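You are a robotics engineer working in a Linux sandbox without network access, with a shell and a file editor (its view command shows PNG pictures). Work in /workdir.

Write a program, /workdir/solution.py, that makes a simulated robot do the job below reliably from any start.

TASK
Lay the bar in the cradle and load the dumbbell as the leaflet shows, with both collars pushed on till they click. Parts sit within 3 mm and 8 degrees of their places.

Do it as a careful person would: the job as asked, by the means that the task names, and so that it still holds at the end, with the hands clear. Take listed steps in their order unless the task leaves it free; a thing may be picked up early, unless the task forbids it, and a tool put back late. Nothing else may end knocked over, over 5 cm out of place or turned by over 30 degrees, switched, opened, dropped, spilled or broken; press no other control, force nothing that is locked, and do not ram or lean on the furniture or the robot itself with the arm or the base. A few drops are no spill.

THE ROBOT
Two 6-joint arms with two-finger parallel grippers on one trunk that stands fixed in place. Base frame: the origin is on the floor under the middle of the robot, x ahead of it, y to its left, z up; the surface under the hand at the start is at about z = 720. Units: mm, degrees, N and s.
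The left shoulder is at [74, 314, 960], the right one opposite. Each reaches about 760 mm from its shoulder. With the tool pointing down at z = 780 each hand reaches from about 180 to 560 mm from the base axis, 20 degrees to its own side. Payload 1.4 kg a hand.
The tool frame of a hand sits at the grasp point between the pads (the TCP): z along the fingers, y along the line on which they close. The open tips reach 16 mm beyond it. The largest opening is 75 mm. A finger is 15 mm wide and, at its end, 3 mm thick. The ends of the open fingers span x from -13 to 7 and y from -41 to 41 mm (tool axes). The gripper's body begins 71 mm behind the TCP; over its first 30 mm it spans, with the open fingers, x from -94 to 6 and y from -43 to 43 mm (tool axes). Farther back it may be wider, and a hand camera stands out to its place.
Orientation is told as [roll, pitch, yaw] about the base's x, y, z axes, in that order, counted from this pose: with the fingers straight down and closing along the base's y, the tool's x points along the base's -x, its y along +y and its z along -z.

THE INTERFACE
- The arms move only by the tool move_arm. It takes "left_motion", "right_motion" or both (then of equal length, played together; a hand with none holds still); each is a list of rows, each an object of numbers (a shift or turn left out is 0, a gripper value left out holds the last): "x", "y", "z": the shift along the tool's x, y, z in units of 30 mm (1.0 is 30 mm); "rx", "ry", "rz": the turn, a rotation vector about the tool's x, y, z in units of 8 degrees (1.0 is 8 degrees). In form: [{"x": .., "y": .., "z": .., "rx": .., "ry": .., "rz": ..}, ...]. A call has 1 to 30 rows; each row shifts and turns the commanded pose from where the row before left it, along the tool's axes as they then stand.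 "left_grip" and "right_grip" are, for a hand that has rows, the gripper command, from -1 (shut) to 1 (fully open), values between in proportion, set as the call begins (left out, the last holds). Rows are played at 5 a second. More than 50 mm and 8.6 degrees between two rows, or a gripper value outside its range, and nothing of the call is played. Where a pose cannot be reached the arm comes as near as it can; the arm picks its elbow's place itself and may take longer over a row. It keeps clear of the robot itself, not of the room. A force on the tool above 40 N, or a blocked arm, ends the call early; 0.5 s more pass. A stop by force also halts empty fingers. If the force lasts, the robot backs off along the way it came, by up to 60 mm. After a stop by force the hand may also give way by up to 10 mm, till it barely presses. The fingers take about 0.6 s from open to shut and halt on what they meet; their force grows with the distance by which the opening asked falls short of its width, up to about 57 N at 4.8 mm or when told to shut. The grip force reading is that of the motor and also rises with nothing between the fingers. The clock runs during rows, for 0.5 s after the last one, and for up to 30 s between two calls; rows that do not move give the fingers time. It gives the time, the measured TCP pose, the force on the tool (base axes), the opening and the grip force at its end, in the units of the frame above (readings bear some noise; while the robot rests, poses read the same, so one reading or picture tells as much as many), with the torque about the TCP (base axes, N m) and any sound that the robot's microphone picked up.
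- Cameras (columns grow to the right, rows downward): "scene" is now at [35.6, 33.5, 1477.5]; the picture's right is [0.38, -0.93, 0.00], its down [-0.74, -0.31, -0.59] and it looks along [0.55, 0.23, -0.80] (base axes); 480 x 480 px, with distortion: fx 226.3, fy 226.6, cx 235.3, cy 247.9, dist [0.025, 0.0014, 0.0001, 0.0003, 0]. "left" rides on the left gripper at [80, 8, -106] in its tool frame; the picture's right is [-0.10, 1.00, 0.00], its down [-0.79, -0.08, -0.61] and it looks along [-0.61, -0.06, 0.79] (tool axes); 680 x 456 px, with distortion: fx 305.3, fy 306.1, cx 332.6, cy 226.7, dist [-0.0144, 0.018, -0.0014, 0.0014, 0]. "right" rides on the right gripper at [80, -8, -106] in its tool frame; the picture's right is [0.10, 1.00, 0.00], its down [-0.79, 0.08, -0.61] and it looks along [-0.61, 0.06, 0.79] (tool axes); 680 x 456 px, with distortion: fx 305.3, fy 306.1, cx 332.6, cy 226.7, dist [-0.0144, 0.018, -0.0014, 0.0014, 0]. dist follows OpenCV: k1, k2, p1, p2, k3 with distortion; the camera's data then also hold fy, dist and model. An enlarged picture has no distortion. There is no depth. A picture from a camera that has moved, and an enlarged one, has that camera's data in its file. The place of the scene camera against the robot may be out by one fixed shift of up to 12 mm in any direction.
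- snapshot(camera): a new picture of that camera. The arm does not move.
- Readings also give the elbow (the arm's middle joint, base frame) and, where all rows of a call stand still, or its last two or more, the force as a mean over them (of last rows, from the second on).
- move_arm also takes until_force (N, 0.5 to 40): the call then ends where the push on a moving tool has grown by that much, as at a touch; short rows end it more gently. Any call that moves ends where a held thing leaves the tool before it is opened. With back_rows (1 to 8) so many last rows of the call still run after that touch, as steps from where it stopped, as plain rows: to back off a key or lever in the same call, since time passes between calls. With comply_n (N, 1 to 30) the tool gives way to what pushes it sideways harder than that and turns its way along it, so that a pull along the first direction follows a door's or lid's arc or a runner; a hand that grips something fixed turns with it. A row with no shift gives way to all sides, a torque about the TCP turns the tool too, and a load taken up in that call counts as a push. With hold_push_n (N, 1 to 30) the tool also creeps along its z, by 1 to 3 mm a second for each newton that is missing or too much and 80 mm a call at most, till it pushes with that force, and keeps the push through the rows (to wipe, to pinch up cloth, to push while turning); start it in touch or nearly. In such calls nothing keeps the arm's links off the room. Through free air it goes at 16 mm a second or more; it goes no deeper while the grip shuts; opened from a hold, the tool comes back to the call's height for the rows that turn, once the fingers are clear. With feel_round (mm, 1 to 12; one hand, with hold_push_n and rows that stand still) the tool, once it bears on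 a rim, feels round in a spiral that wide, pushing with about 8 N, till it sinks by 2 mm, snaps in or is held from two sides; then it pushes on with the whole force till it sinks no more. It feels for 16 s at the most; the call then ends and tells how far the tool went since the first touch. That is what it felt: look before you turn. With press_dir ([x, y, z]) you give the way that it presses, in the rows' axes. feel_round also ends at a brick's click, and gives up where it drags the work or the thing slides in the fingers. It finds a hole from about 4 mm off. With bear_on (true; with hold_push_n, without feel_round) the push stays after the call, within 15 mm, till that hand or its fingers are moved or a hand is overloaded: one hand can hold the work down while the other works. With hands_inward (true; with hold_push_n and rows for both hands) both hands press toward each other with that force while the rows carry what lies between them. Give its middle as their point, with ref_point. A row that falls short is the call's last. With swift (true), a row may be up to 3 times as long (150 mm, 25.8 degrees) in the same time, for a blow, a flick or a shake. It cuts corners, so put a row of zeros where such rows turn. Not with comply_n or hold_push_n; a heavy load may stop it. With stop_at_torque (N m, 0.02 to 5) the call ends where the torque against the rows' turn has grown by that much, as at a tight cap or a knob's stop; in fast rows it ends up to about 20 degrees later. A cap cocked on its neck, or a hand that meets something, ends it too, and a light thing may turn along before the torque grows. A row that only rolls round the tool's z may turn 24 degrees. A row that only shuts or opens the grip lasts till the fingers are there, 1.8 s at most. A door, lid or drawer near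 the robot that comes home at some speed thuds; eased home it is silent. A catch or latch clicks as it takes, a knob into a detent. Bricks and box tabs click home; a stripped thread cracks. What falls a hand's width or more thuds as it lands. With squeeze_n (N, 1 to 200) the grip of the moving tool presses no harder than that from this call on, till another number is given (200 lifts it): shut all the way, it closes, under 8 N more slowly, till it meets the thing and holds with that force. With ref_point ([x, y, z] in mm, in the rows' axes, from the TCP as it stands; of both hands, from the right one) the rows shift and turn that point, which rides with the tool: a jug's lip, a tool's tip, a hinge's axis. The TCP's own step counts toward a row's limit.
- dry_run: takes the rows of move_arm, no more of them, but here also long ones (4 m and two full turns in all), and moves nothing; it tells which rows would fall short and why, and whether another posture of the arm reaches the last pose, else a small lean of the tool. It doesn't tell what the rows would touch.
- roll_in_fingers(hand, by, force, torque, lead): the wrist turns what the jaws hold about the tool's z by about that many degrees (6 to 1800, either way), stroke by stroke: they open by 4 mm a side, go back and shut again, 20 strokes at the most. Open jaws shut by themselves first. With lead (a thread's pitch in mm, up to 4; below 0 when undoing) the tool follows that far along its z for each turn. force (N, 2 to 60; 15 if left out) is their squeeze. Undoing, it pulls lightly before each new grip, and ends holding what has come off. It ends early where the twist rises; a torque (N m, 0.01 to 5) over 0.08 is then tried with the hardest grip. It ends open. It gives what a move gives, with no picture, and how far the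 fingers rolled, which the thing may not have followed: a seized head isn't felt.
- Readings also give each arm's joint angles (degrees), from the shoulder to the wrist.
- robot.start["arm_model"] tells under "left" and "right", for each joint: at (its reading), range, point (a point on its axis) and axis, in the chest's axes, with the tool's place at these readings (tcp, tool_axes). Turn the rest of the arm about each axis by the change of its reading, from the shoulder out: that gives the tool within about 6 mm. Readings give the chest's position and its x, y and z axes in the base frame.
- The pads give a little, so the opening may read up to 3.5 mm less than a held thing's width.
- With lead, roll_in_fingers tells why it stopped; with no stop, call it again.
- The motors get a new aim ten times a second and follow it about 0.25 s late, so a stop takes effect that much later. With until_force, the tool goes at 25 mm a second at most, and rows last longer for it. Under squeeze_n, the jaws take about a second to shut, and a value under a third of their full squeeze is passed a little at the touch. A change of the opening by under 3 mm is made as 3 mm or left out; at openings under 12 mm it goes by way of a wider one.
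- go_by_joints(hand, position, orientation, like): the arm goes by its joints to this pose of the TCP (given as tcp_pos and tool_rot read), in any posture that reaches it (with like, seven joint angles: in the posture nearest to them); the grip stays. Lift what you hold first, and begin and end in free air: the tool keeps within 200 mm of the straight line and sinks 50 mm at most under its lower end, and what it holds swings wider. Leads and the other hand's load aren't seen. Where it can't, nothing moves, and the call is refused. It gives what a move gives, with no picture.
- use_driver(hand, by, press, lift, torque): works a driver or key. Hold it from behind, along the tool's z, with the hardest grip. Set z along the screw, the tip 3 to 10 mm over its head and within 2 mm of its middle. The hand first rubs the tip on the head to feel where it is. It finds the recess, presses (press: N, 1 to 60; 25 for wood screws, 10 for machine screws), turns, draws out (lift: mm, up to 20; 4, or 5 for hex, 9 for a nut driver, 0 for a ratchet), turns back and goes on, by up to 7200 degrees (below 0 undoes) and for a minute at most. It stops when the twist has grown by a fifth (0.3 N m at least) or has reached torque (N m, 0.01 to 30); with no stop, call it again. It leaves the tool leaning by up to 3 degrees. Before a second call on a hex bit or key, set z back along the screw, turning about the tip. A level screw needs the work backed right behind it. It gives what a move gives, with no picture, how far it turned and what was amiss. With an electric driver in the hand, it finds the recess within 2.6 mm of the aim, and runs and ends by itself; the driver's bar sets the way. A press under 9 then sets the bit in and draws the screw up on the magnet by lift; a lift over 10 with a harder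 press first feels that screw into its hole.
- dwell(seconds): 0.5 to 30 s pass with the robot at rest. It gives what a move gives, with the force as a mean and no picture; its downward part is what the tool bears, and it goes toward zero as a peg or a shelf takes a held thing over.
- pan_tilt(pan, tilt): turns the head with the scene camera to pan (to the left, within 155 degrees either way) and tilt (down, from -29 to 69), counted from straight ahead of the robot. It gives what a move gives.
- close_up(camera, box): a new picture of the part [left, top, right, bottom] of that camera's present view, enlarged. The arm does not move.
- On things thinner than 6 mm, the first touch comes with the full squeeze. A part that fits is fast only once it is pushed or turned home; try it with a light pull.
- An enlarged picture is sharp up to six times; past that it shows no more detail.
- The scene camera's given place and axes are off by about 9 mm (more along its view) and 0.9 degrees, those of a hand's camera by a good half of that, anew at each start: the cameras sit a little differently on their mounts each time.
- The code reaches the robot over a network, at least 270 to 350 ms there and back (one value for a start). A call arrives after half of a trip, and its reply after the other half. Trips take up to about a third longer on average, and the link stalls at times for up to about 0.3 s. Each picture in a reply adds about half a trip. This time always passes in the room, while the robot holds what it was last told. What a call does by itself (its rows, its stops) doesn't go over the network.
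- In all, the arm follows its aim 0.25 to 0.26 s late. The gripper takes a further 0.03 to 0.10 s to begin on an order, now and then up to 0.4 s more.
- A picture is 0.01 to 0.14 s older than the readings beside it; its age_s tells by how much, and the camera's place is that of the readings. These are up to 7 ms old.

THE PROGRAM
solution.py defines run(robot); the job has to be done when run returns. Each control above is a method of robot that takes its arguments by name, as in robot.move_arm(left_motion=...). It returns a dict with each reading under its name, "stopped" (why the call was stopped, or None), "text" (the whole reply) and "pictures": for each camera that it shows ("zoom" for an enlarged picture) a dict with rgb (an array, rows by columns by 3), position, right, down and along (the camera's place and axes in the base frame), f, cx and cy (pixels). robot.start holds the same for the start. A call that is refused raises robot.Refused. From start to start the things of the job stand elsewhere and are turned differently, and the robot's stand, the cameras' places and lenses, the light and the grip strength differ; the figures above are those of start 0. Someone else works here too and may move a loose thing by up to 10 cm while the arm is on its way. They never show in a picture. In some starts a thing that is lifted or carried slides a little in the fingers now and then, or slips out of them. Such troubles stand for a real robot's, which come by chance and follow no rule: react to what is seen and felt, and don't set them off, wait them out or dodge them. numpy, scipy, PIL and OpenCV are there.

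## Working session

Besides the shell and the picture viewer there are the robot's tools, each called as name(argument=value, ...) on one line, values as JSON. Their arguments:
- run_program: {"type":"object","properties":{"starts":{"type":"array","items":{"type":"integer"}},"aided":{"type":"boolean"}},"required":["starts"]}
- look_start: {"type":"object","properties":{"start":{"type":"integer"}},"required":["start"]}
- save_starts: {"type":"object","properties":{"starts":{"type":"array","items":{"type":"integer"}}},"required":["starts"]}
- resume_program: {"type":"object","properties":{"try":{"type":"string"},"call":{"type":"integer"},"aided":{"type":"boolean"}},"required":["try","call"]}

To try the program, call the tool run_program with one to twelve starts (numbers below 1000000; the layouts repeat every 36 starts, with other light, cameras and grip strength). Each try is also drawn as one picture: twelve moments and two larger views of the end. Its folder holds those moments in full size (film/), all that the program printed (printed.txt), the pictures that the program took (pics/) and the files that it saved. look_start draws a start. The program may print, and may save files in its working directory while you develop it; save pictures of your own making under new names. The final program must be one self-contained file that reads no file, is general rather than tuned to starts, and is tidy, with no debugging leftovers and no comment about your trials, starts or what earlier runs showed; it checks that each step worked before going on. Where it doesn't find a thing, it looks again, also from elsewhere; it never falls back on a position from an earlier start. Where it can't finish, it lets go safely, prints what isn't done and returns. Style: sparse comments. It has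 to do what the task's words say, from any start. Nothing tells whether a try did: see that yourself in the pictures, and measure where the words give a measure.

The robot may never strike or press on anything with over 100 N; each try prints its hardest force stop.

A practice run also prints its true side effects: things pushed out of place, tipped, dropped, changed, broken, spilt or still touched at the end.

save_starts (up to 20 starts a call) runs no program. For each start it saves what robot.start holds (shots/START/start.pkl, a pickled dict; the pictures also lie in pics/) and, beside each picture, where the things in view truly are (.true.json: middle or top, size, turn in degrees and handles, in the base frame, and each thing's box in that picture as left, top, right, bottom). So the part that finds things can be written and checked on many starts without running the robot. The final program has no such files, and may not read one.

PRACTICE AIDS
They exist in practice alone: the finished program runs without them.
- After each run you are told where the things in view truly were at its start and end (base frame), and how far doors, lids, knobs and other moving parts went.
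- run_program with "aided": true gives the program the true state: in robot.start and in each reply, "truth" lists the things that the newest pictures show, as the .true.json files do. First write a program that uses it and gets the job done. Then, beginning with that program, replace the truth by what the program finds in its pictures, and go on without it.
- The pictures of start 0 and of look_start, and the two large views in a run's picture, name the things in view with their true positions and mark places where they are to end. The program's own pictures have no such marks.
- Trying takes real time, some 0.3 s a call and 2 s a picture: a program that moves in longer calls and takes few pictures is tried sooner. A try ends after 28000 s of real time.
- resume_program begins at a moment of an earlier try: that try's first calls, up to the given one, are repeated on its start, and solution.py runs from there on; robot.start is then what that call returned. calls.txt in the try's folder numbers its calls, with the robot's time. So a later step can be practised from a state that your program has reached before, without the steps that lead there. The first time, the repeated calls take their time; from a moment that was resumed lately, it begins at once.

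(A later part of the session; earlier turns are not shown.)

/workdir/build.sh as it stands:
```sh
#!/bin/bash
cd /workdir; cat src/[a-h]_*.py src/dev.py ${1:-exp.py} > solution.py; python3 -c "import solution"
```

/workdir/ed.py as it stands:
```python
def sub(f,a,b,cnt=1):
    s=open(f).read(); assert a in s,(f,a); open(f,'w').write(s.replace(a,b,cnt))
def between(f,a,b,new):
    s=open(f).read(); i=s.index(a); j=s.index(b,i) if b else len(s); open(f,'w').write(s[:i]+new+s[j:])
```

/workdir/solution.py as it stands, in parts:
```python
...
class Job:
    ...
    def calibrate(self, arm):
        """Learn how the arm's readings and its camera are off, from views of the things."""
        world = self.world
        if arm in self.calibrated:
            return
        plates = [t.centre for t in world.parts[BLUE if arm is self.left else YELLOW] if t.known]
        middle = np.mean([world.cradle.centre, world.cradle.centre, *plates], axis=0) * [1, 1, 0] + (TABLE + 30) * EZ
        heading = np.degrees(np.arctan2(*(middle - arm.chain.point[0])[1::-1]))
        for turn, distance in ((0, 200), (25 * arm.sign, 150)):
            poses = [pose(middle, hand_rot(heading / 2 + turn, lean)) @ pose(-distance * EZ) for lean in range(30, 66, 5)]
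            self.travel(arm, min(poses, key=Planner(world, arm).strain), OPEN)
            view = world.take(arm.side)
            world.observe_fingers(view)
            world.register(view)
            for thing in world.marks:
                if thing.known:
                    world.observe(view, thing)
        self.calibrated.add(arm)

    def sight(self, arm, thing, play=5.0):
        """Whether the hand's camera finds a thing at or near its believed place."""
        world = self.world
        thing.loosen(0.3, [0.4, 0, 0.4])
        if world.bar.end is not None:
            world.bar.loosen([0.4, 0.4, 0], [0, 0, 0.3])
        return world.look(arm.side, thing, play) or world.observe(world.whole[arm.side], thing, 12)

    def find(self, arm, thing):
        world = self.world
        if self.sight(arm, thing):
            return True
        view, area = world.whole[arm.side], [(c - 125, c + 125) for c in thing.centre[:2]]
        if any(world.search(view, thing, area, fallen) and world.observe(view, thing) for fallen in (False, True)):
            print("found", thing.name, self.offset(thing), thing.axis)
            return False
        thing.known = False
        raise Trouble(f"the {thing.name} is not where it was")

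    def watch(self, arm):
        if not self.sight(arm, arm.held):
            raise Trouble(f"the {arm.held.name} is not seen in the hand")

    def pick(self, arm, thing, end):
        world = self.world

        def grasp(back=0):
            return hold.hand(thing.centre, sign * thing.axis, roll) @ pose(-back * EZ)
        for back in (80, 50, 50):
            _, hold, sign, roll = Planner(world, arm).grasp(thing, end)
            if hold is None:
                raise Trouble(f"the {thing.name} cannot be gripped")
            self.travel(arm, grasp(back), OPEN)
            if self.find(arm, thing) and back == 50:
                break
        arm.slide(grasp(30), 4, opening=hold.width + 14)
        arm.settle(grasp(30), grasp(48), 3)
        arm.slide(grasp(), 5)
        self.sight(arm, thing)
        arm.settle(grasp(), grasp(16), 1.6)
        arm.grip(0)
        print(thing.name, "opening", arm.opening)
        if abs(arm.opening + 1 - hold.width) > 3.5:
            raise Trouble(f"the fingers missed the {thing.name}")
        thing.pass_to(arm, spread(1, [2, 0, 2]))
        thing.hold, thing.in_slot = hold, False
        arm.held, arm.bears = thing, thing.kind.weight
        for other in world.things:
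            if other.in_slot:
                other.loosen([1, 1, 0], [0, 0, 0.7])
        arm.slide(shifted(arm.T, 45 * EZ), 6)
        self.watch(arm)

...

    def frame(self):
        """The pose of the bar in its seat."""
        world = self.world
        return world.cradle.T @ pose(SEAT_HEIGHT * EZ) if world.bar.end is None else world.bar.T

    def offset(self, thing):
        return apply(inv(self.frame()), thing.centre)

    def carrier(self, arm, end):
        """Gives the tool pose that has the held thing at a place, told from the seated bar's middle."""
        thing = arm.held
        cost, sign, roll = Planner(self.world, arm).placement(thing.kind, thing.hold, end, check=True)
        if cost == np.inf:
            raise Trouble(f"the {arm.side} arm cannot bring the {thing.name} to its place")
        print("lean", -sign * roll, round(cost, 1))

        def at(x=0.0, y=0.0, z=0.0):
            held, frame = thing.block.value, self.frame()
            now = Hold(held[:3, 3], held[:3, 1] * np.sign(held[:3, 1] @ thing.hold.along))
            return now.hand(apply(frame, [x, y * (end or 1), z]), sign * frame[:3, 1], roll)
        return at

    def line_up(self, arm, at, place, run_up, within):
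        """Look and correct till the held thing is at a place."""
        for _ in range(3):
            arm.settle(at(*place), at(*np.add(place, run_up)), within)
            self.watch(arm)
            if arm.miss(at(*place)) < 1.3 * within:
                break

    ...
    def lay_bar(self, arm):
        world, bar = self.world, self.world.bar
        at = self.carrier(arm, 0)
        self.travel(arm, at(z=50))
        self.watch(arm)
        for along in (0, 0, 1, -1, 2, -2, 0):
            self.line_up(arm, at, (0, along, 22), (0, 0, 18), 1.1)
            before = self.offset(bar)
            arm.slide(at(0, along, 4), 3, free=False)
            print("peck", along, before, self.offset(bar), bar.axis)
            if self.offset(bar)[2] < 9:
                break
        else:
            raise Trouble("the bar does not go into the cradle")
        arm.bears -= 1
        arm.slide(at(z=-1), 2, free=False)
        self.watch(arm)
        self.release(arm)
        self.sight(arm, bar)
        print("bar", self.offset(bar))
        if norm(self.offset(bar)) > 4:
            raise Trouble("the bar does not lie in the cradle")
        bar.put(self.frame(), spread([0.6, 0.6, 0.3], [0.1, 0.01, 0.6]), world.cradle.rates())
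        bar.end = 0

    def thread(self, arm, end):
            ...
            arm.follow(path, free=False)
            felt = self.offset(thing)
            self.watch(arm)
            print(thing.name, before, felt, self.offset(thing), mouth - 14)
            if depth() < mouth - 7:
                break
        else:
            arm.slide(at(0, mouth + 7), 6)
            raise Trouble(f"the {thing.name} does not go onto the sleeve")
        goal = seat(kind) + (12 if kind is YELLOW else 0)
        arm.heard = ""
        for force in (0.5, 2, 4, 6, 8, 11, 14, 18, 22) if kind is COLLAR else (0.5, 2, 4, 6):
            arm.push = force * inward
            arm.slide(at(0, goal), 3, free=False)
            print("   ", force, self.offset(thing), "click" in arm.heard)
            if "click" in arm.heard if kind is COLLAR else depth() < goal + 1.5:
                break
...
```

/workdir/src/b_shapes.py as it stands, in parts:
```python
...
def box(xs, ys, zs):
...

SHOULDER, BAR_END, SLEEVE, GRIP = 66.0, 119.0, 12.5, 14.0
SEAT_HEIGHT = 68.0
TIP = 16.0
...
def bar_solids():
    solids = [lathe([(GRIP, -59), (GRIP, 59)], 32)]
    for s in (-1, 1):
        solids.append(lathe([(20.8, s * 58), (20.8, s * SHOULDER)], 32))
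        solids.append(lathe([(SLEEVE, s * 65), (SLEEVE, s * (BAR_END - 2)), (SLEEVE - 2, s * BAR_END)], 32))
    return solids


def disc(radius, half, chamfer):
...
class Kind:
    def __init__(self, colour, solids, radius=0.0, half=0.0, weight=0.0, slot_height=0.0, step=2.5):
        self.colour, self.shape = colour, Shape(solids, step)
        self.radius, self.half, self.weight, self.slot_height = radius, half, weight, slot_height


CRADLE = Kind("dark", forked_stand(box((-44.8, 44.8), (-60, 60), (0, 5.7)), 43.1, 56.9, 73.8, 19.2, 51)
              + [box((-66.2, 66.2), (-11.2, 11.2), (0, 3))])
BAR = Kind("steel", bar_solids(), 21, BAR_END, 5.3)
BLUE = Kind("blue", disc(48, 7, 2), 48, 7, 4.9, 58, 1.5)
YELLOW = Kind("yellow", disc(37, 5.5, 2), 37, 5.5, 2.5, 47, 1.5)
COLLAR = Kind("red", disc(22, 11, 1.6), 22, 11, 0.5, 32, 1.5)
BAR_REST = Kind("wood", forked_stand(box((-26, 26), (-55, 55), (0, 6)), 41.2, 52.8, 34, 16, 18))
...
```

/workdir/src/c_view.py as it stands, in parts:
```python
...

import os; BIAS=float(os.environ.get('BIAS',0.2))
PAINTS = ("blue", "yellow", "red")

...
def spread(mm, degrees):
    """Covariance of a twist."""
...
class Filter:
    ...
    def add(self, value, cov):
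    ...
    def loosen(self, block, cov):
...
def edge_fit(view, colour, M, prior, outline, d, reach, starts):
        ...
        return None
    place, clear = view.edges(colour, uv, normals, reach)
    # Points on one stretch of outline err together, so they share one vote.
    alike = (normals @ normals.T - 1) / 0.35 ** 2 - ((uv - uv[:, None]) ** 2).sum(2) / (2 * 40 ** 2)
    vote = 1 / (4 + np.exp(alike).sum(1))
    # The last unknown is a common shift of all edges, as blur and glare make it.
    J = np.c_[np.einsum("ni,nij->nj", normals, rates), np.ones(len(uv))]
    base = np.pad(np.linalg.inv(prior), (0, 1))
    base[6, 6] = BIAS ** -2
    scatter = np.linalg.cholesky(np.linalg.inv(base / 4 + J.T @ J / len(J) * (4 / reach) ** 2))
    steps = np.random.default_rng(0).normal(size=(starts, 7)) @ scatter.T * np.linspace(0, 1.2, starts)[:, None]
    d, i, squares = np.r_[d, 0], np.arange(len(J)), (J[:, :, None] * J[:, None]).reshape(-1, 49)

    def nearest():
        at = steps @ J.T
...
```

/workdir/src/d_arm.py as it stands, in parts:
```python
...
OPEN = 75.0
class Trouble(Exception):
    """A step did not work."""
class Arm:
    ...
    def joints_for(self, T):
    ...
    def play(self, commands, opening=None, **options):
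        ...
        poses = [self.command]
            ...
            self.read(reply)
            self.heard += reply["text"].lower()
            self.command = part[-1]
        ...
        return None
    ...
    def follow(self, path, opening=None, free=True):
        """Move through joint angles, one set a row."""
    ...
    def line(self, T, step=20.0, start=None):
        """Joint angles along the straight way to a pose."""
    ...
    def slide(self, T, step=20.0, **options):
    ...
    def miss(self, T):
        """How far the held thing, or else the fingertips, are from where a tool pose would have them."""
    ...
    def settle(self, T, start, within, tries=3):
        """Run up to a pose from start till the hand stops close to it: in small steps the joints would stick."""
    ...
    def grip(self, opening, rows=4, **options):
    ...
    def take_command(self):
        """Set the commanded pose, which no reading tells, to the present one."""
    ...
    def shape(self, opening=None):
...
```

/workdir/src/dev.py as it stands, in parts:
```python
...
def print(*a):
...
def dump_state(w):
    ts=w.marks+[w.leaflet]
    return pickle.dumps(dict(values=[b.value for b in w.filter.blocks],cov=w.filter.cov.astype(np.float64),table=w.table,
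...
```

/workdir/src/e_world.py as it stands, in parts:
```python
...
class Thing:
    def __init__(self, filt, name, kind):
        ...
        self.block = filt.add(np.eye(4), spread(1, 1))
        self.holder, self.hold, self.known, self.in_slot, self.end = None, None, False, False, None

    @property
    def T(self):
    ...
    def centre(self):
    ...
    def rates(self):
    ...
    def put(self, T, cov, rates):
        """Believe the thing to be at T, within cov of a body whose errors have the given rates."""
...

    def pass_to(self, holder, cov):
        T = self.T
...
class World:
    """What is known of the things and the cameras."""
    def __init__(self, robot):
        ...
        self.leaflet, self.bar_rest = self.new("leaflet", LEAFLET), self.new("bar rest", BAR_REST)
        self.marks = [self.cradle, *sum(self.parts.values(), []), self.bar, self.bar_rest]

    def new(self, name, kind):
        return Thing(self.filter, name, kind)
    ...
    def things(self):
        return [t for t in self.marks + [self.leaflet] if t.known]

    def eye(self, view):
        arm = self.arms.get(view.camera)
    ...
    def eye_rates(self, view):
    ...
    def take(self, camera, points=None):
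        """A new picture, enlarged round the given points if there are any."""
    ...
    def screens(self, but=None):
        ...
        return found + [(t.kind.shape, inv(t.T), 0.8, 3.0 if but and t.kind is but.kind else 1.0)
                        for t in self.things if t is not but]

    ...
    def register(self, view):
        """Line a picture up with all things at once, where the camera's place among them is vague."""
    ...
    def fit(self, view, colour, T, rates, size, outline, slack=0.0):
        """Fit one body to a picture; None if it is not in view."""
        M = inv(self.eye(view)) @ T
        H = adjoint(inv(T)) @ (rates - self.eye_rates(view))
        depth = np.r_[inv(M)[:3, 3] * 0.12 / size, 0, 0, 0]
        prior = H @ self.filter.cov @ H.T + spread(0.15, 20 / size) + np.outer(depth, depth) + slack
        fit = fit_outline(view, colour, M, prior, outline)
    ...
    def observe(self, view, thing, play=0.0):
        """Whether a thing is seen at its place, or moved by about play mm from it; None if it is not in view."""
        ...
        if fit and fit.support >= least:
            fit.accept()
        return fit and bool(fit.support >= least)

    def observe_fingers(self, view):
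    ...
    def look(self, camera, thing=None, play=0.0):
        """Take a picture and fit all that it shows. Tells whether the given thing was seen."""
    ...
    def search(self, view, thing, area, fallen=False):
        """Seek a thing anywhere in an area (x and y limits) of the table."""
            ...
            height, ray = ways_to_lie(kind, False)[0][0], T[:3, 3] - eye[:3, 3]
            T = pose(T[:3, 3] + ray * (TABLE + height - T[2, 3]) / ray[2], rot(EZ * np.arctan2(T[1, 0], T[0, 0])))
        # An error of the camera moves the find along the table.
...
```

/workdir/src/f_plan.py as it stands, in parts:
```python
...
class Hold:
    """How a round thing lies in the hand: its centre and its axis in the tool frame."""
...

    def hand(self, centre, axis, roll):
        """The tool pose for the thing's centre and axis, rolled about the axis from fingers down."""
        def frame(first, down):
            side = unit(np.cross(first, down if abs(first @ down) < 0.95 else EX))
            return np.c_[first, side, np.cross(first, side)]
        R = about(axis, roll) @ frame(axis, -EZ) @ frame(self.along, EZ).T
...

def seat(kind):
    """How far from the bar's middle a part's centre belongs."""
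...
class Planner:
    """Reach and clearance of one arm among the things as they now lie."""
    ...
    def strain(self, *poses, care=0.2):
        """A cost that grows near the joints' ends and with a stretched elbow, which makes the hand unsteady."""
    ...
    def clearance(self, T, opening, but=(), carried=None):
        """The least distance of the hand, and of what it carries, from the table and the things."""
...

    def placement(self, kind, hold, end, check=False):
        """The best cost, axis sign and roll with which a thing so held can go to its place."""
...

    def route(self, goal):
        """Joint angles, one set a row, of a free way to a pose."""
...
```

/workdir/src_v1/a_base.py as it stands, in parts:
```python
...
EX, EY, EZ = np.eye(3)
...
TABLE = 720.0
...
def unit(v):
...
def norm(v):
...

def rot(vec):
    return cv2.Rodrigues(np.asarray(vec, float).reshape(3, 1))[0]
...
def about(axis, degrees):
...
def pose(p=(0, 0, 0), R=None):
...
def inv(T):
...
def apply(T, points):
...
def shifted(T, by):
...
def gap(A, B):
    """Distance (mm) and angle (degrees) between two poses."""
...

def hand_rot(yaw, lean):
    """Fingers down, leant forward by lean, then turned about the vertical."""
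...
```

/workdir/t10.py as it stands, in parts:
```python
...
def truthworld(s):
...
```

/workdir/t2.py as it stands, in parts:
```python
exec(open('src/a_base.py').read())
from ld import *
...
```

```bash
cd /workdir && rm -rf src_v2 && cp -r src src_v2 && python3 - <<'E'
from ed import *
sub('src/c_view.py',"BIAS ** -2","0.35 ** -2")
sub('src/c_view.py',"import os; BIAS=float(os.environ.get('BIAS',0.2))\n","")
f='src/b_shapes.py'
sub(f,"SHOULDER, BAR_END, SLEEVE, GRIP = 66.0, 119.0, 12.5, 14.0","GRIP_END, SHOULDER, BAR_END, SLEEVE, GRIP = 58.0, 66.0, 119.0, 12.5, 14.0")
sub(f,"(20.8, s * 58)","(20.8, s * GRIP_END)")
sub(f,'''slot_height = radius, half, weight, slot_height
''','''slot_height = radius, half, weight, slot_height
        if slot_height:
            walls = box((-0.66 * radius, 0.66 * radius), (-half - 5, half + 5), (-slot_height, -0.6 * radius))
            self.slot = Kind("slot", [walls], step=4)
''')
sub(f,"disc(48, 7, 2)","disc(47.7, 7, 2)"); sub(f,"disc(37, 5.5, 2)","disc(36.8, 5.5, 2)"); sub(f,"disc(22, 11, 1.6)","disc(21.8, 11, 1.6)")
f='src/d_arm.py'
sub(f,'self.heard += reply["text"].lower()','self.heard += str(reply.get("heard", ""))')
f='src/e_world.py'
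sub(f,'''None, None, False, False, None
''','''None, None, False, False, None
        self.slot = Thing(filt, "slot", kind.slot) if kind.slot_height else None
''')
sub(f,'''    def pass_to(''','''    def mark_slot(self):
        if self.known and self.in_slot:
            self.slot.put(self.T, spread(1, 1), self.rates())

    def pass_to(''')
sub(f,'''        return [t for t in self.marks + [self.leaflet] if t.known]''','''        return [t for t in self.marks + self.others if t.known]''')
sub(f,'''self.bar, self.bar_rest]
''','''self.bar, self.bar_rest]
        self.others = [self.leaflet, *(t.slot for t in self.marks if t.slot)]
''')
sub(f,'''for t in self.things if t is not but]''','''for t in self.things if not but or t not in (but, but.slot)]''')
sub(f,'''            fit.accept()
        return fit and''','''            fit.accept()
            thing.mark_slot()
        return fit and''')
sub(f,'''self.eye_rates(view))
        return True''','''self.eye_rates(view))
        thing.mark_slot()
        return True''')
sub('src/dev.py',"w.marks+[w.leaflet]","w.marks+w.others",5)

f='src/f_plan.py'
between(f,"    def hand(self","def seat(",'''    def turn(self, axis, roll):
        """The tool's rotation for the thing's axis, rolled about it from fingers down."""
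        def frame(first, down):
            side = unit(np.cross(first, down if abs(first @ down) < 0.999 else EX))
            return np.c_[first, side, np.cross(first, side)]
        return about(axis, roll) @ frame(axis, -EZ) @ frame(self.along, EZ).T

    def hand(self, centre, axis, like):
        """The tool pose for the thing's centre and axis whose rotation is nearest to a given one."""
        along = like @ self.along
        normal = np.cross(along, axis) * np.sign(along @ axis)
        R = rot(unit(normal) * np.arcsin(min(norm(normal), 1))) @ like
        return pose(centre - R @ self.at, R)


def holds(kind):
    if kind is BAR:
        alongs = [(pitch, about(EY, pitch) @ EX) for pitch in (0, 15, -15, 30, -30, 40)]
        return [Hold([-3, 0, 4] + s * along, along, 2 * GRIP, abs(pitch) / 8 + abs(s) / 2)
                for pitch, along in alongs for s in range(-24, 25, 8)]
    if kind is COLLAR:
        return [Hold([-2, 0, 9], about(EY, -pitch) @ EX, 2 * kind.radius, cost)
                for pitch, cost in ((0, 0), (20, 1), (45, 6), (60, 10), (120, 10), (132, 5), (145, 1))]
    spots = [(-2, 40, 0), (12, 39, 2), (22, 35, 5)] if kind is BLUE else [(-2, 35, 0), (12, 33, 2), (25, 18, 5)]
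    return [Hold([x, 0, z], EY, 2 * kind.half, cost) for x, z, cost in spots]


''')
between(f,"    def placement(","    def route(",'''    def posture(self, hold, places, signs=(1, -1), check=True):
        """The best cost and tool rotation with which a hold lines up with the bar at the given places."""
        frame = self.world.frame()
        axis, hand = frame[:3, 1], self.arm.shape(hold.width).few
        options = []
        for sign in signs:
            for roll in range(-60, 61, 5):
                R = hold.turn(sign * axis, roll)
                poses = [hold.hand(centre, axis, R) for centre in apply(frame, places)]
                cost = self.strain(*poses, care=1) + ((-sign * roll - 25) / 20) ** 2
                if cost < np.inf and apply(poses[0], hand)[:, 2].min() > TABLE + 34:
                    options.append((cost, R, poses))
        best, mounted = (np.inf, None), [t for t in self.world.things if t.end is not None]
        for cost, R, poses in sorted(options, key=first):
            if cost >= best[0]:
                break
            room = min(self.clearance(T, hold.width + 8, mounted) for T in poses) if check else 8
            if room > 0:
                best = min(best, (cost + max(0.0, 8 - room) ** 2 / 8, R), key=first)
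        return best

    def placement(self, kind, hold, end, check=True):
        """The best cost and tool rotation with which a thing so held can go to its place."""
        if kind is not BAR:
            places = [(0, end * y, 0) for y in (seat(kind) - 3, BAR_END + kind.half + 15)]
            return self.posture(hold, places, (-end,) if kind is COLLAR else (1, -1), check)
        seated = hold.hand(SEAT_HEIGHT * EZ, EY, hold.turn(EY, 0))
        if CRADLE.shape.distance(apply(seated, self.arm.shape(hold.width).few)).min() < 3:
            return np.inf, None
        return self.posture(hold, [(0, 0, 0), (0, 0, 30)], check=check)

    def grasp(self, thing, end=None):
        """The best cost, hold and tool rotation for gripping a thing and taking it to an end of the bar."""
        options, level = [], norm(thing.axis[:2])
        for hold in holds(thing.kind):
            placing = 0 if end is None else self.placement(thing.kind, hold, end, False)[0]
            for sign in (1, -1) if placing < np.inf else ():
                for roll in range(-75, 76, 5) if level > 0.7 else range(-180, 180, 10):
                    T = hold.hand(thing.centre, thing.axis, hold.turn(sign * thing.axis, roll))
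                    cost = self.strain(T, shifted(T, 45 * EZ), T @ pose(-50 * EZ))
                    cost += hold.cost + placing + (roll * level / (30 if thing.kind in (BLUE, YELLOW) else 15)) ** 2
                    options.append((cost, hold, T))
        best = (np.inf, None, None)
        for cost, hold, T in sorted(options, key=first):
            if cost >= best[0]:
                break
            room = min(self.clearance(T @ pose(-back * EZ), hold.width + 10, [thing]) for back in (0, 25, 50))
            if room > -2:
                best = min(best, (cost + max(0.0, 9 - room) ** 2 / 3, hold, T[:3, :3]), key=first)
        return best

''')
sub('src/a_base.py','''def rot(vec)''','''def first(items):
    return items[0]


def rot(vec)''')
sub(f,'''        def frame(first, down):
            side = unit(np.cross(first, down if abs(first @ down) < 0.999 else EX))
            return np.c_[first, side, np.cross(first, side)]''','''        def frame(along, down):
            side = unit(np.cross(along, down if abs(along @ down) < 0.999 else EX))
            return np.c_[along, side, np.cross(along, side)]''')
sub('src/e_world.py','''    def eye(self, view):''','''    def frame(self):
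        """The pose of the bar in its seat."""
        return self.cradle.T @ pose(SEAT_HEIGHT * EZ) if self.bar.end is None else self.bar.T

    def offset(self, thing):
        return apply(inv(self.frame()), thing.centre)

    def eye(self, view):''')
E
cat > src/g_job.py <<'E'


# ---------------------------------------------------------------- the job

WORK_AREA = ((230, 700), (-340, 660))


class Job:
    def __init__(self, robot):
        self.robot = robot
        self.world = World(robot)
        self.left, self.right = self.arms = list(self.world.arms.values())
        self.calibrated, self.active = set(), self.left

    # ---- moving and looking

    def travel(self, arm, T, opening=None):
        arm.follow(Planner(self.world, arm).route(T), opening)

    def park(self, arm):
        T = pose([170, 540 * arm.sign, 1000], hand_rot(50 * arm.sign, 0))
        if gap(arm.T, T)[0] > 50:
            self.travel(arm, T)

    def best_arm(self, cost):
        """The least cost that an arm's planner gives, and that arm."""
        return min(((cost(Planner(self.world, arm)) + 3 * (arm is not self.active), arm) for arm in self.arms),
                   key=first)

    def use(self, arm):
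        self.park(self.right if arm is self.left else self.left)
        self.active = arm
        if arm not in self.calibrated:
            self.calibrate(arm)
            self.calibrated.add(arm)

    def survey(self):
        world = self.world
        for arm in self.arms:
            self.park(arm)
        self.robot.pan_tilt(pan=10, tilt=56)
        world.take("scene")
        view = world.take("scene", box([260, 800], [-340, 620], [TABLE]))
        if not world.leaflet.known:
            world.search(view, world.leaflet, ((500, 830), (-50, 400)))
        for thing in [world.bar, *world.marks]:
            if not thing.known:
                world.search(view, thing, WORK_AREA)

    def calibrate(self, arm):
        """Learn how the arm's readings and its camera are off, from views of the things."""
        world = self.world
        plates = [t.centre for t in world.parts[BLUE if arm is self.left else YELLOW] if t.known]
        middle = np.mean([world.cradle.centre, world.cradle.centre, *plates], axis=0) * [1, 1, 0] + (TABLE + 30) * EZ
        heading = np.degrees(np.arctan2(*(middle - arm.chain.point[0])[1::-1]))
        for turn, distance in ((0, 200), (25 * arm.sign, 150)):
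            poses = [pose(middle, hand_rot(heading / 2 + turn, lean)) @ pose(-distance * EZ)
                     for lean in range(30, 66, 5)]
            self.travel(arm, min(poses, key=Planner(world, arm).strain), OPEN)
            view = world.take(arm.side)
            world.observe_fingers(view)
            world.register(view)
            for thing in world.marks:
                if thing.known:
                    world.observe(view, thing)

    def sight(self, arm, thing, play=5.0):
        """Whether the hand's camera finds a thing at or near its believed place."""
        world = self.world
        thing.loosen(0.3, [0.4, 0, 0.4])
        if world.bar.end is not None:
            world.bar.loosen([0.4, 0.4, 0], [0, 0, 0.3])
        return world.look(arm.side, thing, play) or world.observe(world.whole[arm.side], thing, 12)

    def find(self, arm, thing):
        """Look at a thing that lies about. Tells whether it was where it was believed to be."""
        world = self.world
        if self.sight(arm, thing):
            return True
        view, area = world.whole[arm.side], [(c - 125, c + 125) for c in thing.centre[:2]]
        if any(world.search(view, thing, area, fallen) and world.observe(view, thing) for fallen in (False, True)):
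            print("found", thing.name, world.offset(thing), thing.axis)
            return False
        thing.known = False
        raise Trouble(f"the {thing.name} is not where it was")

    def watch(self, arm):
        if not self.sight(arm, arm.held):
            raise Trouble(f"the {arm.held.name} is not seen in the hand")

    # ---- gripping

    def seize(self, arm, thing, end=None):
        world = self.world

        def grasp(back=0):
            return hold.hand(thing.centre, thing.axis, turn) @ pose(-back * EZ)
        for back in (80, 50, 50):
            _, hold, turn = Planner(world, arm).grasp(thing, end)
            if hold is None:
                raise Trouble(f"the {thing.name} cannot be gripped")
            self.travel(arm, grasp(back), OPEN)
            if self.find(arm, thing) and back == 50:
                break
        arm.slide(grasp(30), 4, opening=hold.width + 14)
        arm.settle(grasp(30), grasp(48), 3)
        arm.slide(grasp(), 5)
        self.sight(arm, thing)
        arm.settle(grasp(), grasp(16), 2)
        arm.grip(0)
        print(thing.name, "opening", arm.opening)
        if abs(arm.opening + 1 - hold.width) > 3.5:
            raise Trouble(f"the fingers missed the {thing.name}")
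        thing.pass_to(arm, spread(1, [2, 0, 2]))
        thing.hold, thing.in_slot, arm.held = hold, False, thing
        for other in world.things:
            if other.in_slot:
                other.loosen([1, 1, 0], [0, 0, 0.7])

    def pick(self, arm, thing, end):
        self.seize(arm, thing, end)
        arm.bears = thing.kind.weight
        arm.slide(shifted(arm.T, 45 * EZ), 6)
        self.watch(arm)

    def release(self, arm):
        thing = arm.held
        arm.push, arm.bears, arm.way = np.zeros(3), 0, np.zeros(6)
        arm.follow([arm.q], free=False)
        thing.pass_to(None, spread(0.5, [1, 0, 1]))
        arm.held = None
        arm.grip(thing.hold.width + (6 if thing.kind in (BLUE, YELLOW) else 12))
        arm.slide(arm.T @ pose(-50 * EZ), 6)

    # ---- putting things in place

    def carrier(self, arm, end):
        """Gives the tool pose that has the held thing at a place, told from the seated bar's middle."""
        thing = arm.held
        cost, turn = Planner(self.world, arm).placement(thing.kind, thing.hold, end)
        if turn is None:
            raise Trouble(f"the {arm.side} arm cannot bring the {thing.name} to its place")
        print(arm.side, "lean", round(np.degrees(np.arctan2(turn[0, 2], -turn[2, 2]))), round(cost, 1))

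        def at(x=0.0, y=0.0, z=0.0):
            held, frame = thing.block.value, self.world.frame()
            return Hold(held[:3, 3], held[:3, 1]).hand(apply(frame, [x, y * (end or 1), z]), frame[:3, 1], turn)
        return at

    def line_up(self, arm, at, place, run_up, within):
        """Look and correct till the held thing is at a place."""
        for _ in range(3):
            arm.settle(at(*place), at(*np.add(place, run_up)), within)
            self.watch(arm)
            if arm.miss(at(*place)) < 1.3 * within:
                break

    def lay_bar(self, arm):
        world, bar = self.world, self.world.bar
        at = self.carrier(arm, 0)
        self.travel(arm, at(z=50))
        self.watch(arm)
        for along in (0, 0, 1, -1, 2, -2, 0):
            self.line_up(arm, at, (0, along, 22), (0, 0, 18), 1.1)
            before = world.offset(bar)
            arm.slide(at(0, along, 4), 3, free=False)
            print("peck", along, before, world.offset(bar), bar.axis)
            if world.offset(bar)[2] < 9:
                break
        else:
            raise Trouble("the bar does not go into the cradle")
        arm.bears -= 1
        arm.slide(at(z=-1), 2, free=False)
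        self.watch(arm)
        self.release(arm)
        self.sight(arm, bar)
        print("bar", world.offset(bar))
        if norm(world.offset(bar)) > 4:
            raise Trouble("the bar does not lie in the cradle")
        bar.put(world.frame(), spread([0.6, 0.6, 0.3], [0.1, 0.01, 0.6]), world.cradle.rates())
        bar.end = 0

    def make_room(self, end):
        """Draw a plate rest a little aside if it bars the way onto a sleeve."""
        world = self.world
        parts = [t for t in world.things if t.in_slot and end * world.offset(t)[1] > 0]
        bodies = [t.slot for t in parts] + [t for t in parts if t.kind is not BLUE]
        way = apply(world.frame(), np.vstack([BLUE.shape.few + end * (BAR_END + y) * EY for y in range(-35, 16, 10)]))

        def room(shift):
            return min((t.kind.shape.distance(apply(inv(t.T), way - shift)).min() for t in bodies), default=99)
        if room(0) > 3:
            return
        shifts = [about(EZ, angle) @ EX * mm for mm in range(10, 38, 3) for angle in range(0, 360, 15)]
        shift = max(shifts, key=lambda s: min(room(s), 11) - norm(s) / 20)
        thing = min(parts, key=lambda t: norm(world.offset(t)))
        arm = self.best_arm(lambda planner: planner.grasp(thing)[0])[1]
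        self.use(arm)
        self.seize(arm, thing)
        before, goal = thing.T, shifted(arm.T, shift)
        for force in (0, 1.5, 3, 4.5, 6):
            arm.push = force * unit(shift)
            arm.slide(goal, 4, free=False)
            print("drag", force, shift, thing.centre - before[:3, 3], thing.axis)
            if (thing.centre - before[:3, 3]) @ unit(shift) > norm(shift) - 4:
                break
        self.release(arm)
        thing.in_slot = True
        moved = thing.T @ inv(before)
        for part in parts:
            T = thing.T if part is thing else moved @ part.T
            part.put(upright(T, part.kind.slot_height), spread([4, 4, 0.5], [1, 0.1, 3]), thing.rates())
        self.find(arm, thing)
        print("room", room(0))

    def thread(self, arm, end):
        world, thing = self.world, arm.held
        kind, at = thing.kind, self.carrier(arm, end)
        mouth = BAR_END + kind.half

        def depth():
            return end * world.offset(thing)[1]
        self.travel(arm, at(0, mouth + 8, kind.radius + 25))
        self.watch(arm)
        arm.slide(at(0, mouth + 8), 6)
        planner = Planner(world, arm)
        run_up = max(((0, 18, 0), (0, 12, 12), (0, 4, 18)), key=lambda r: min(
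            8, planner.clearance(at(0, mouth + 3 + r[1], r[2]), arm.opening, [world.bar], thing)))
        for attempt in range(8):
            if attempt % 2:
                turns = np.linspace(0, 6 * np.pi, 26)
                spiral = (2 + turns / 3) * [np.sin(turns), np.cos(turns)]
                path = [arm.joints_for(at(x, mouth - 14, z)) for x, z in [*spiral.T, (0, 0)]]
            else:
                self.line_up(arm, at, (0, mouth + 3, 0), run_up, 1.4)
                path = arm.line(at(0, mouth - 14), 3)
            before = world.offset(thing)
            arm.follow(path, free=False)
            self.watch(arm)
            print("  try", before, world.offset(thing))
            if depth() < mouth - 7:
                break
        else:
            arm.slide(at(0, mouth + 7), 6)
            raise Trouble(f"the {thing.name} does not go onto the sleeve")
        # A finger is in the way of the yellow plate's last stretch.
        goal = seat(kind) + (12 if kind is YELLOW else 0)
        for force in (0.5, 2, 4):
            arm.push = -force * end * world.bar.axis
            arm.slide(at(0, goal), 3, free=False)
            print("  push", force, world.offset(thing))
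            if depth() < goal + (1.5 if kind is BLUE else 5):
                break
        self.release(arm)
        self.hang(thing, end, depth(), 1.5)
        self.sight(arm, thing, 0)
        print(thing.name, world.offset(thing))

    def hang(self, thing, end, depth, doubt):
        """Believe a part to be on a sleeve."""
        bar = self.world.bar
        thing.put(bar.T @ pose([0, end * depth, -0.8]), spread([0.6, doubt, 0.6], [2 * doubt, 0.01, 2 * doubt]),
                  bar.rates())
        thing.end = end

    def press(self, thing):
        """Squeeze a part home along the sleeve, with the other finger behind the bar's shoulder."""
        world, kind, end = self.world, thing.kind, thing.end
        hold = Hold([0.5, 0, TIP + GRIP + 1], EY, seat(kind) + kind.half - GRIP_END)

        def span():
            return max(hold.width, end * world.offset(thing)[1] + kind.half - GRIP_END)

        def place():
            return end * (GRIP_END + span() / 2) * EY

        def at(back=0):
            return hold.hand(apply(world.bar.T, place()), world.bar.axis, turn) @ pose(-back * EZ)
        cost, arm = self.best_arm(lambda planner: planner.posture(hold, [place()])[0])
        self.use(arm)
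        turn = Planner(world, arm).posture(hold, [place()])[1]
        if turn is None:
            raise Trouble(f"no arm can press the {thing.name} home")
        self.travel(arm, at(55), OPEN)
        self.sight(arm, thing, 0)
        arm.slide(at(18), 5, opening=span() + 14)
        arm.settle(at(18), at(36), 2.5)
        arm.slide(at(), 3, free=False)
        arm.heard = ""
        arm.grip(0, 6)
        over = arm.opening - hold.width
        print("press", arm.side, round(cost, 1), apply(inv(world.bar.T) @ arm.T, hold.at), round(over, 1), arm.heard)
        home = -3.5 < over < 0.7
        for part in world.marks if home else ():
            if part.end == end:
                self.hang(part, end, seat(part.kind), 0.5)
        arm.grip(span() + 14)
        arm.slide(at(55), 6)
        thing.loosen([0, 0 if home else 4, 0], 0)
        self.sight(arm, thing, 0)
        if not home:
            raise Trouble(f"the {thing.name} does not go home")

    # ---- the steps

    def mount(self, kind):
        """Put one thing of a kind in its place, with the arm that does it best."""
        world = self.world
        things = [t for t in world.marks if t.kind is kind]
        ends = [end for end in ((0,) if kind is BAR else (1, -1)) if all(t.end != end for t in things)]
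        if not all(t.known for t in things):
            self.survey()
        loose = sorted((t for t in things if t.known and t.end is None),
                       key=lambda t: (not t.holder, abs(world.offset(t)[1])))
        if not loose:
            raise Trouble(f"the {things[0].name} is not found")

        @functools.cache
        def plan(thing, end):
            if thing.holder:
                return Planner(world, thing.holder).placement(kind, thing.hold, end)[0], thing.holder
            return self.best_arm(lambda planner: planner.grasp(thing, end)[0])

        def effort(order):
            return sum(min(plan(t, end)[0], 500) - end * world.offset(t)[1] / 10 for t, end in zip(loose, order))
        thing, end = loose[0], min(itertools.permutations(ends), key=effort)[0]
        arm = plan(thing, end)[1]
        self.use(arm)
        if not thing.holder:
            self.pick(arm, thing, end)
        if kind is BAR:
            self.lay_bar(arm)
        else:
            self.thread(arm, end)
        return thing

    def recover(self, arm):
        thing = arm.held
        arm.push = np.zeros(3)
        if thing:
            arm.grip(0)
        if thing and arm.opening < thing.hold.width - 5:
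            thing.pass_to(None, spread(5, 5))
            arm.held, arm.bears = None, 0
        if not arm.held:
            arm.grip(max(arm.opening + 12, 30))
        arm.slide(shifted(arm.T, 40 * EZ), 6, opening=None if arm.held else OPEN)
        if thing and not arm.held:
            self.find(arm, thing)

    def persist(self, step, *arguments):
        for attempt in range(4):
            try:
                if attempt:
                    self.recover(self.active)
                return step(*arguments)
            except Trouble as trouble:
                print("TROUBLE", trouble)
                last = trouble
        raise last

    def run(self):
        for arm in self.arms:
            arm.take_command()
        self.survey()
        self.persist(self.mount, BAR)
        for end in (1, -1):
            self.persist(self.make_room, end)
        for kind in (BLUE, BLUE, YELLOW, YELLOW, COLLAR, COLLAR):
            thing = self.persist(self.mount, kind)
            if kind is not BLUE or abs(self.world.offset(thing)[1]) > seat(BLUE) + 1.5:
                self.persist(self.press, thing)
        self.park(self.active)
        print("DONE")
E
./build.sh && cat > t21.py <<'E'
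from t10 import *
class Stop(Exception): pass
for s in range(36):
    w=truthworld(s); j=S.Job(w.robot); j.world=w; j.left,j.right=j.arms=list(w.arms.values()); j.active=j.left; t0=time.time()
    for t in w.marks: t.in_slot=bool(t.slot); t.mark_slot()
    out=[]
    def use(a): j.active=a
    def pick(a,t,e):
        c,h,R=S.Planner(w,a).grasp(t,e); t.hold=h; a.held=t; t.in_slot=False; t.known=False
        c2,R2=S.Planner(w,a).placement(t.kind,h,e) if h else (np.inf,0)
        out.append(f'{t.name[:2]}{"0+-"[e]}{a.side[0]}{c:.0f}/{c2:.0f}')
    def lay(a): a.held=None; w.bar.put(w.frame(),S.spread(1,1),w.cradle.rates()); w.bar.end=0
    def thread(a,e): t=a.held; a.held=None; j.hang(t,e,S.seat(t.kind)+3,1)
    def stop(*a): raise Stop
    j.use,j.pick,j.lay_bar,j.thread,j.travel,j.seize=use,pick,lay,thread,stop,stop
    j.mount(S.BAR)
    for e in (1,-1):
        try: j.make_room(e)
        except Stop as x: L=x.__traceback__.tb_next.tb_frame.f_locals; out.append(f'ROOM{e}{L["shift"][:2].round()} {L["room"](0):.0f}>{L["room"](L["shift"]):.0f}{j.active.side[0]}')
    for k in (S.BLUE,S.BLUE,S.YELLOW,S.YELLOW,S.COLLAR,S.COLLAR):
        t=j.mount(k)
        if k is not S.BLUE:
            try: j.press(t)
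            except Stop as x: out[-1]+=f'p{j.active.side[0]}{x.__traceback__.tb_next.tb_frame.f_locals["cost"]:.0f}'
            except S.Trouble: out[-1]+='pNONE'
    print(s,*out,round(time.time()-t0),flush=True)
E
OMP_NUM_THREADS=1 python3 t21.py
```

```text
0 ba0l0/0 bl-l0/0 bl+l0/0 ye+l1/0pl0 ye-l1/0pl0 co-l4/0pl0 co+l0/0pl0 7
1 ba0l2/0 bl-l1/2 bl+l0/0 ye+l1/0pl0 ye-l2/1pl1 co-l4/2pl1 co+l0/0pl0 7
2 ba0l5/0 bl-l2/3 bl+l0/1 ye+l1/0pl1 ye-l3/2pl2 co+l0/0pl1 co-l6/2pl2 7
3 ba0l4/0 bl-l1/2 bl+l0/0 ye+l30/0pl0 ye-r3/3pl4 co+l0/0pl0 co-r1/0pl4 7
4 ba0l1/0 bl-l2/3 bl+l0/1 ye+l2/0pl1 ye-l4/2pl2 co-r4/3pl5 co+l0/0pl1 7
5 ba0l3/0 bl-l0/1 bl+l0/0 ye+l1/0pl0 ye-r0/0pr0 co+l1/0pl0 co-r7/0pr0 9
6 ba0l2/0 bl-l0/1 bl+l0/0 ye+l1/0pl0 ye-l3/0pl0 co+l0/0pl0 co-r1/0pr3 7
7 ba0l6/0 bl-l0/0 bl+l0/0 ye+l0/0pl0 ye-r1/1pr2 co-r1/0pr1 co+l0/0pl0 8
8 ba0l11/0 bl-l0/0 bl+l0/0 ye+l0/0pl0 ye-l0/0pl0 co-r2/1pl3 co+l2/0pl0 8
9 ba0l1/0 bl-l1/2 bl+l0/0 ye+l1/0pl0 ye-l2/1pl1 co-r1/0pr1 co+l1/0pl0 8
10 ba0l0/0 ROOM-1[ -5. -18.] -5>11l bl-l3/inf bl+l0/0 ye+l2/0pl0 ye-r0/0pr0 co-r1/0pr0 co+l2/0pl0 9
11 ba0l0/0 bl-l0/1 bl+l0/0 ye+l0/0pl0 ye-l1/0pl0 co-r1/0pr0 co+l1/0pl0 8
12 ba0l0/0 bl-l1/2 bl+l0/0 ye+l1/0pl0 ye-l2/1pl1 co-r1/0pl4 co+l0/0pl0 7
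13 ba0l0/0 ROOM-1[-5. -9.] 3>11l bl-l1/1 bl+l0/0 ye+l1/0pl0 ye-l2/1pl1 co-r2/1pl4 co+l1/0pl0 8
14 ba0l0/0 ROOM1[ 0. 34.] -5>12l bl-l1/3 bl+l0/0 ye+l2/0pl0 ye-r0/0pr0 co+l1/0pl0 co-r3/0pr0 8
15 ba0l1/0 bl-l1/1 bl+l0/0 ye+l1/0pl0 ye-l1/1pl1 co-l2/1pl1 co+l1/0pl0 6
16 ba0l0/0 bl-l0/1 bl+l0/0 ye+l1/0pl0 ye-l2/0pl0 co-r1/0pr0 co+l1/0pl0 7
17 ba0l24/1 bl-l0/0 bl+l0/0 ye+l1/0pl0 ye-l1/0pl0 co+l0/0pl0 co-r1/0pr1 13
18 ba0l4/0 bl-l2/3 bl+l0/0 ye+l1/0pl0 ye-r0/0pr0 co+l1/0pl0 co-r3/0pr0 8
19 ba0l9/3 bl-l0/0 bl+l0/0 ye+l1/0pl0 ye-r1/1pr1 co+l0/0pl0 co-r6/0pr1 9
20 ba0l8/0 bl-l0/0 bl+l0/0 ye+l0/0pl0 ye-l1/0pl0 co-r2/0pl3 co+l0/0pl0 9
21 ba0l3/0 bl-l2/5 bl+l0/0 ye+l5/0pl0 ye-r2/1pr4 co+l1/0pl0 co-r3/0pr3 6
22 ba0l3/0 bl-l0/0 bl+l0/0 ye+l0/0pl0 ye-l0/0pl0 co-r5/0pl3 co+l0/0pl0 7
23 ba0l16/5 bl-l1/2 bl+l0/0 ye+l4/0pl0 ye-r1/1pr1 co+l1/0pl0 co-r5/0pr1 10
24 ba0l18/7 bl-l3/6 bl+l1/1 ye+l2/0pl1 ye-l4/3pl4 co-r2/1pl7 co+l1/0pl1 10
25 ba0l0/0 bl-l0/0 bl+l0/0 ye+l0/0pl0 ye-l1/0pl0 co+l0/0pl0 co-l4/0pl0 6
26 ba0l0/0 bl-l0/0 bl+l0/0 ye+l1/0pl0 ye-l2/0pl0 co-r6/2pl3 co+l0/0pl0 6
27 ba0l0/0 ROOM1[-3. 13.] 3>11l bl-l1/2 bl+l0/0 ye+l1/0pl0 ye-l3/1pl1 co+l1/0pl0 co-r1/0pr1 7
28 ba0l1/0 bl-l0/0 bl+l0/0 ye+l0/0pl0 ye-l1/0pl0 co+l0/0pl0 co-r2/0pl3 7
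29 ba0l19/7 bl-l9/15 bl+l1/2 ye+l4/1pl2 ye-r2/2pr5 co+l1/0pl2 co-r1/0pr4 9
30 ba0l0/0 ROOM1[ 0. 13.] 2>11l bl-l1/2 bl+l0/0 ye+l1/0pl0 ye-l2/1pl1 co+l0/0pl0 co-r1/0pl4 7
31 ba0l10/0 bl-l0/0 bl+l0/0 ye+l1/0pl0 ye-l1/0pl0 co+l0/0pl0 co-r1/0pl3 9
32 ba0l0/0 bl-l1/2 bl+l0/0 ye+l1/0pl0 ye-l3/1pl1 co-r1/0pr1 co+l1/0pl0 7
33 ba0l0/0 bl-l0/0 bl+l0/0 ye+l0/0pl0 ye-l1/0pl0 co+l2/0pl0 co-l2/0pl0 6
34 ba0l2/0 ROOM-1[-10. -36.] -5>8l bl-l1/1 bl+l0/0 ye+l1/0pl0 ye-l2/1pl1 co-r2/1pl4 co+l0/0pl0 8
35 ba0l26/7 bl-l5/9 bl+l1/1 ye+l3/1pl2 ye-r3/3pr8 co+l1/0pl1 co-r2/1pr7 11
```

```bash
cd /workdir && python3 - <<'E'
from ed import *
sub('src/a_base.py','''def hand_rot(''','''def upright(T, height):
    """The pose at a height over the table with the y axis of T made level."""
    return pose([*T[:2, 3], TABLE + height], rot(EZ * np.arctan2(-T[0, 1], T[1, 1])))


def hand_rot(''')
sub('src/e_world.py',"T = pose(T[:3, 3] + ray * (TABLE + height - T[2, 3]) / ray[2], rot(EZ * np.arctan2(T[1, 0], T[0, 0])))","T = upright(shifted(T, ray * (TABLE + height - T[2, 3]) / ray[2]), height)")
sub('src/g_job.py',"part.put(upright(T, part.kind.slot_height),","part.put(upright(T, part.slot.centre[2] - TABLE),")
E
./build.sh && echo ok
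```

```text
ok
```

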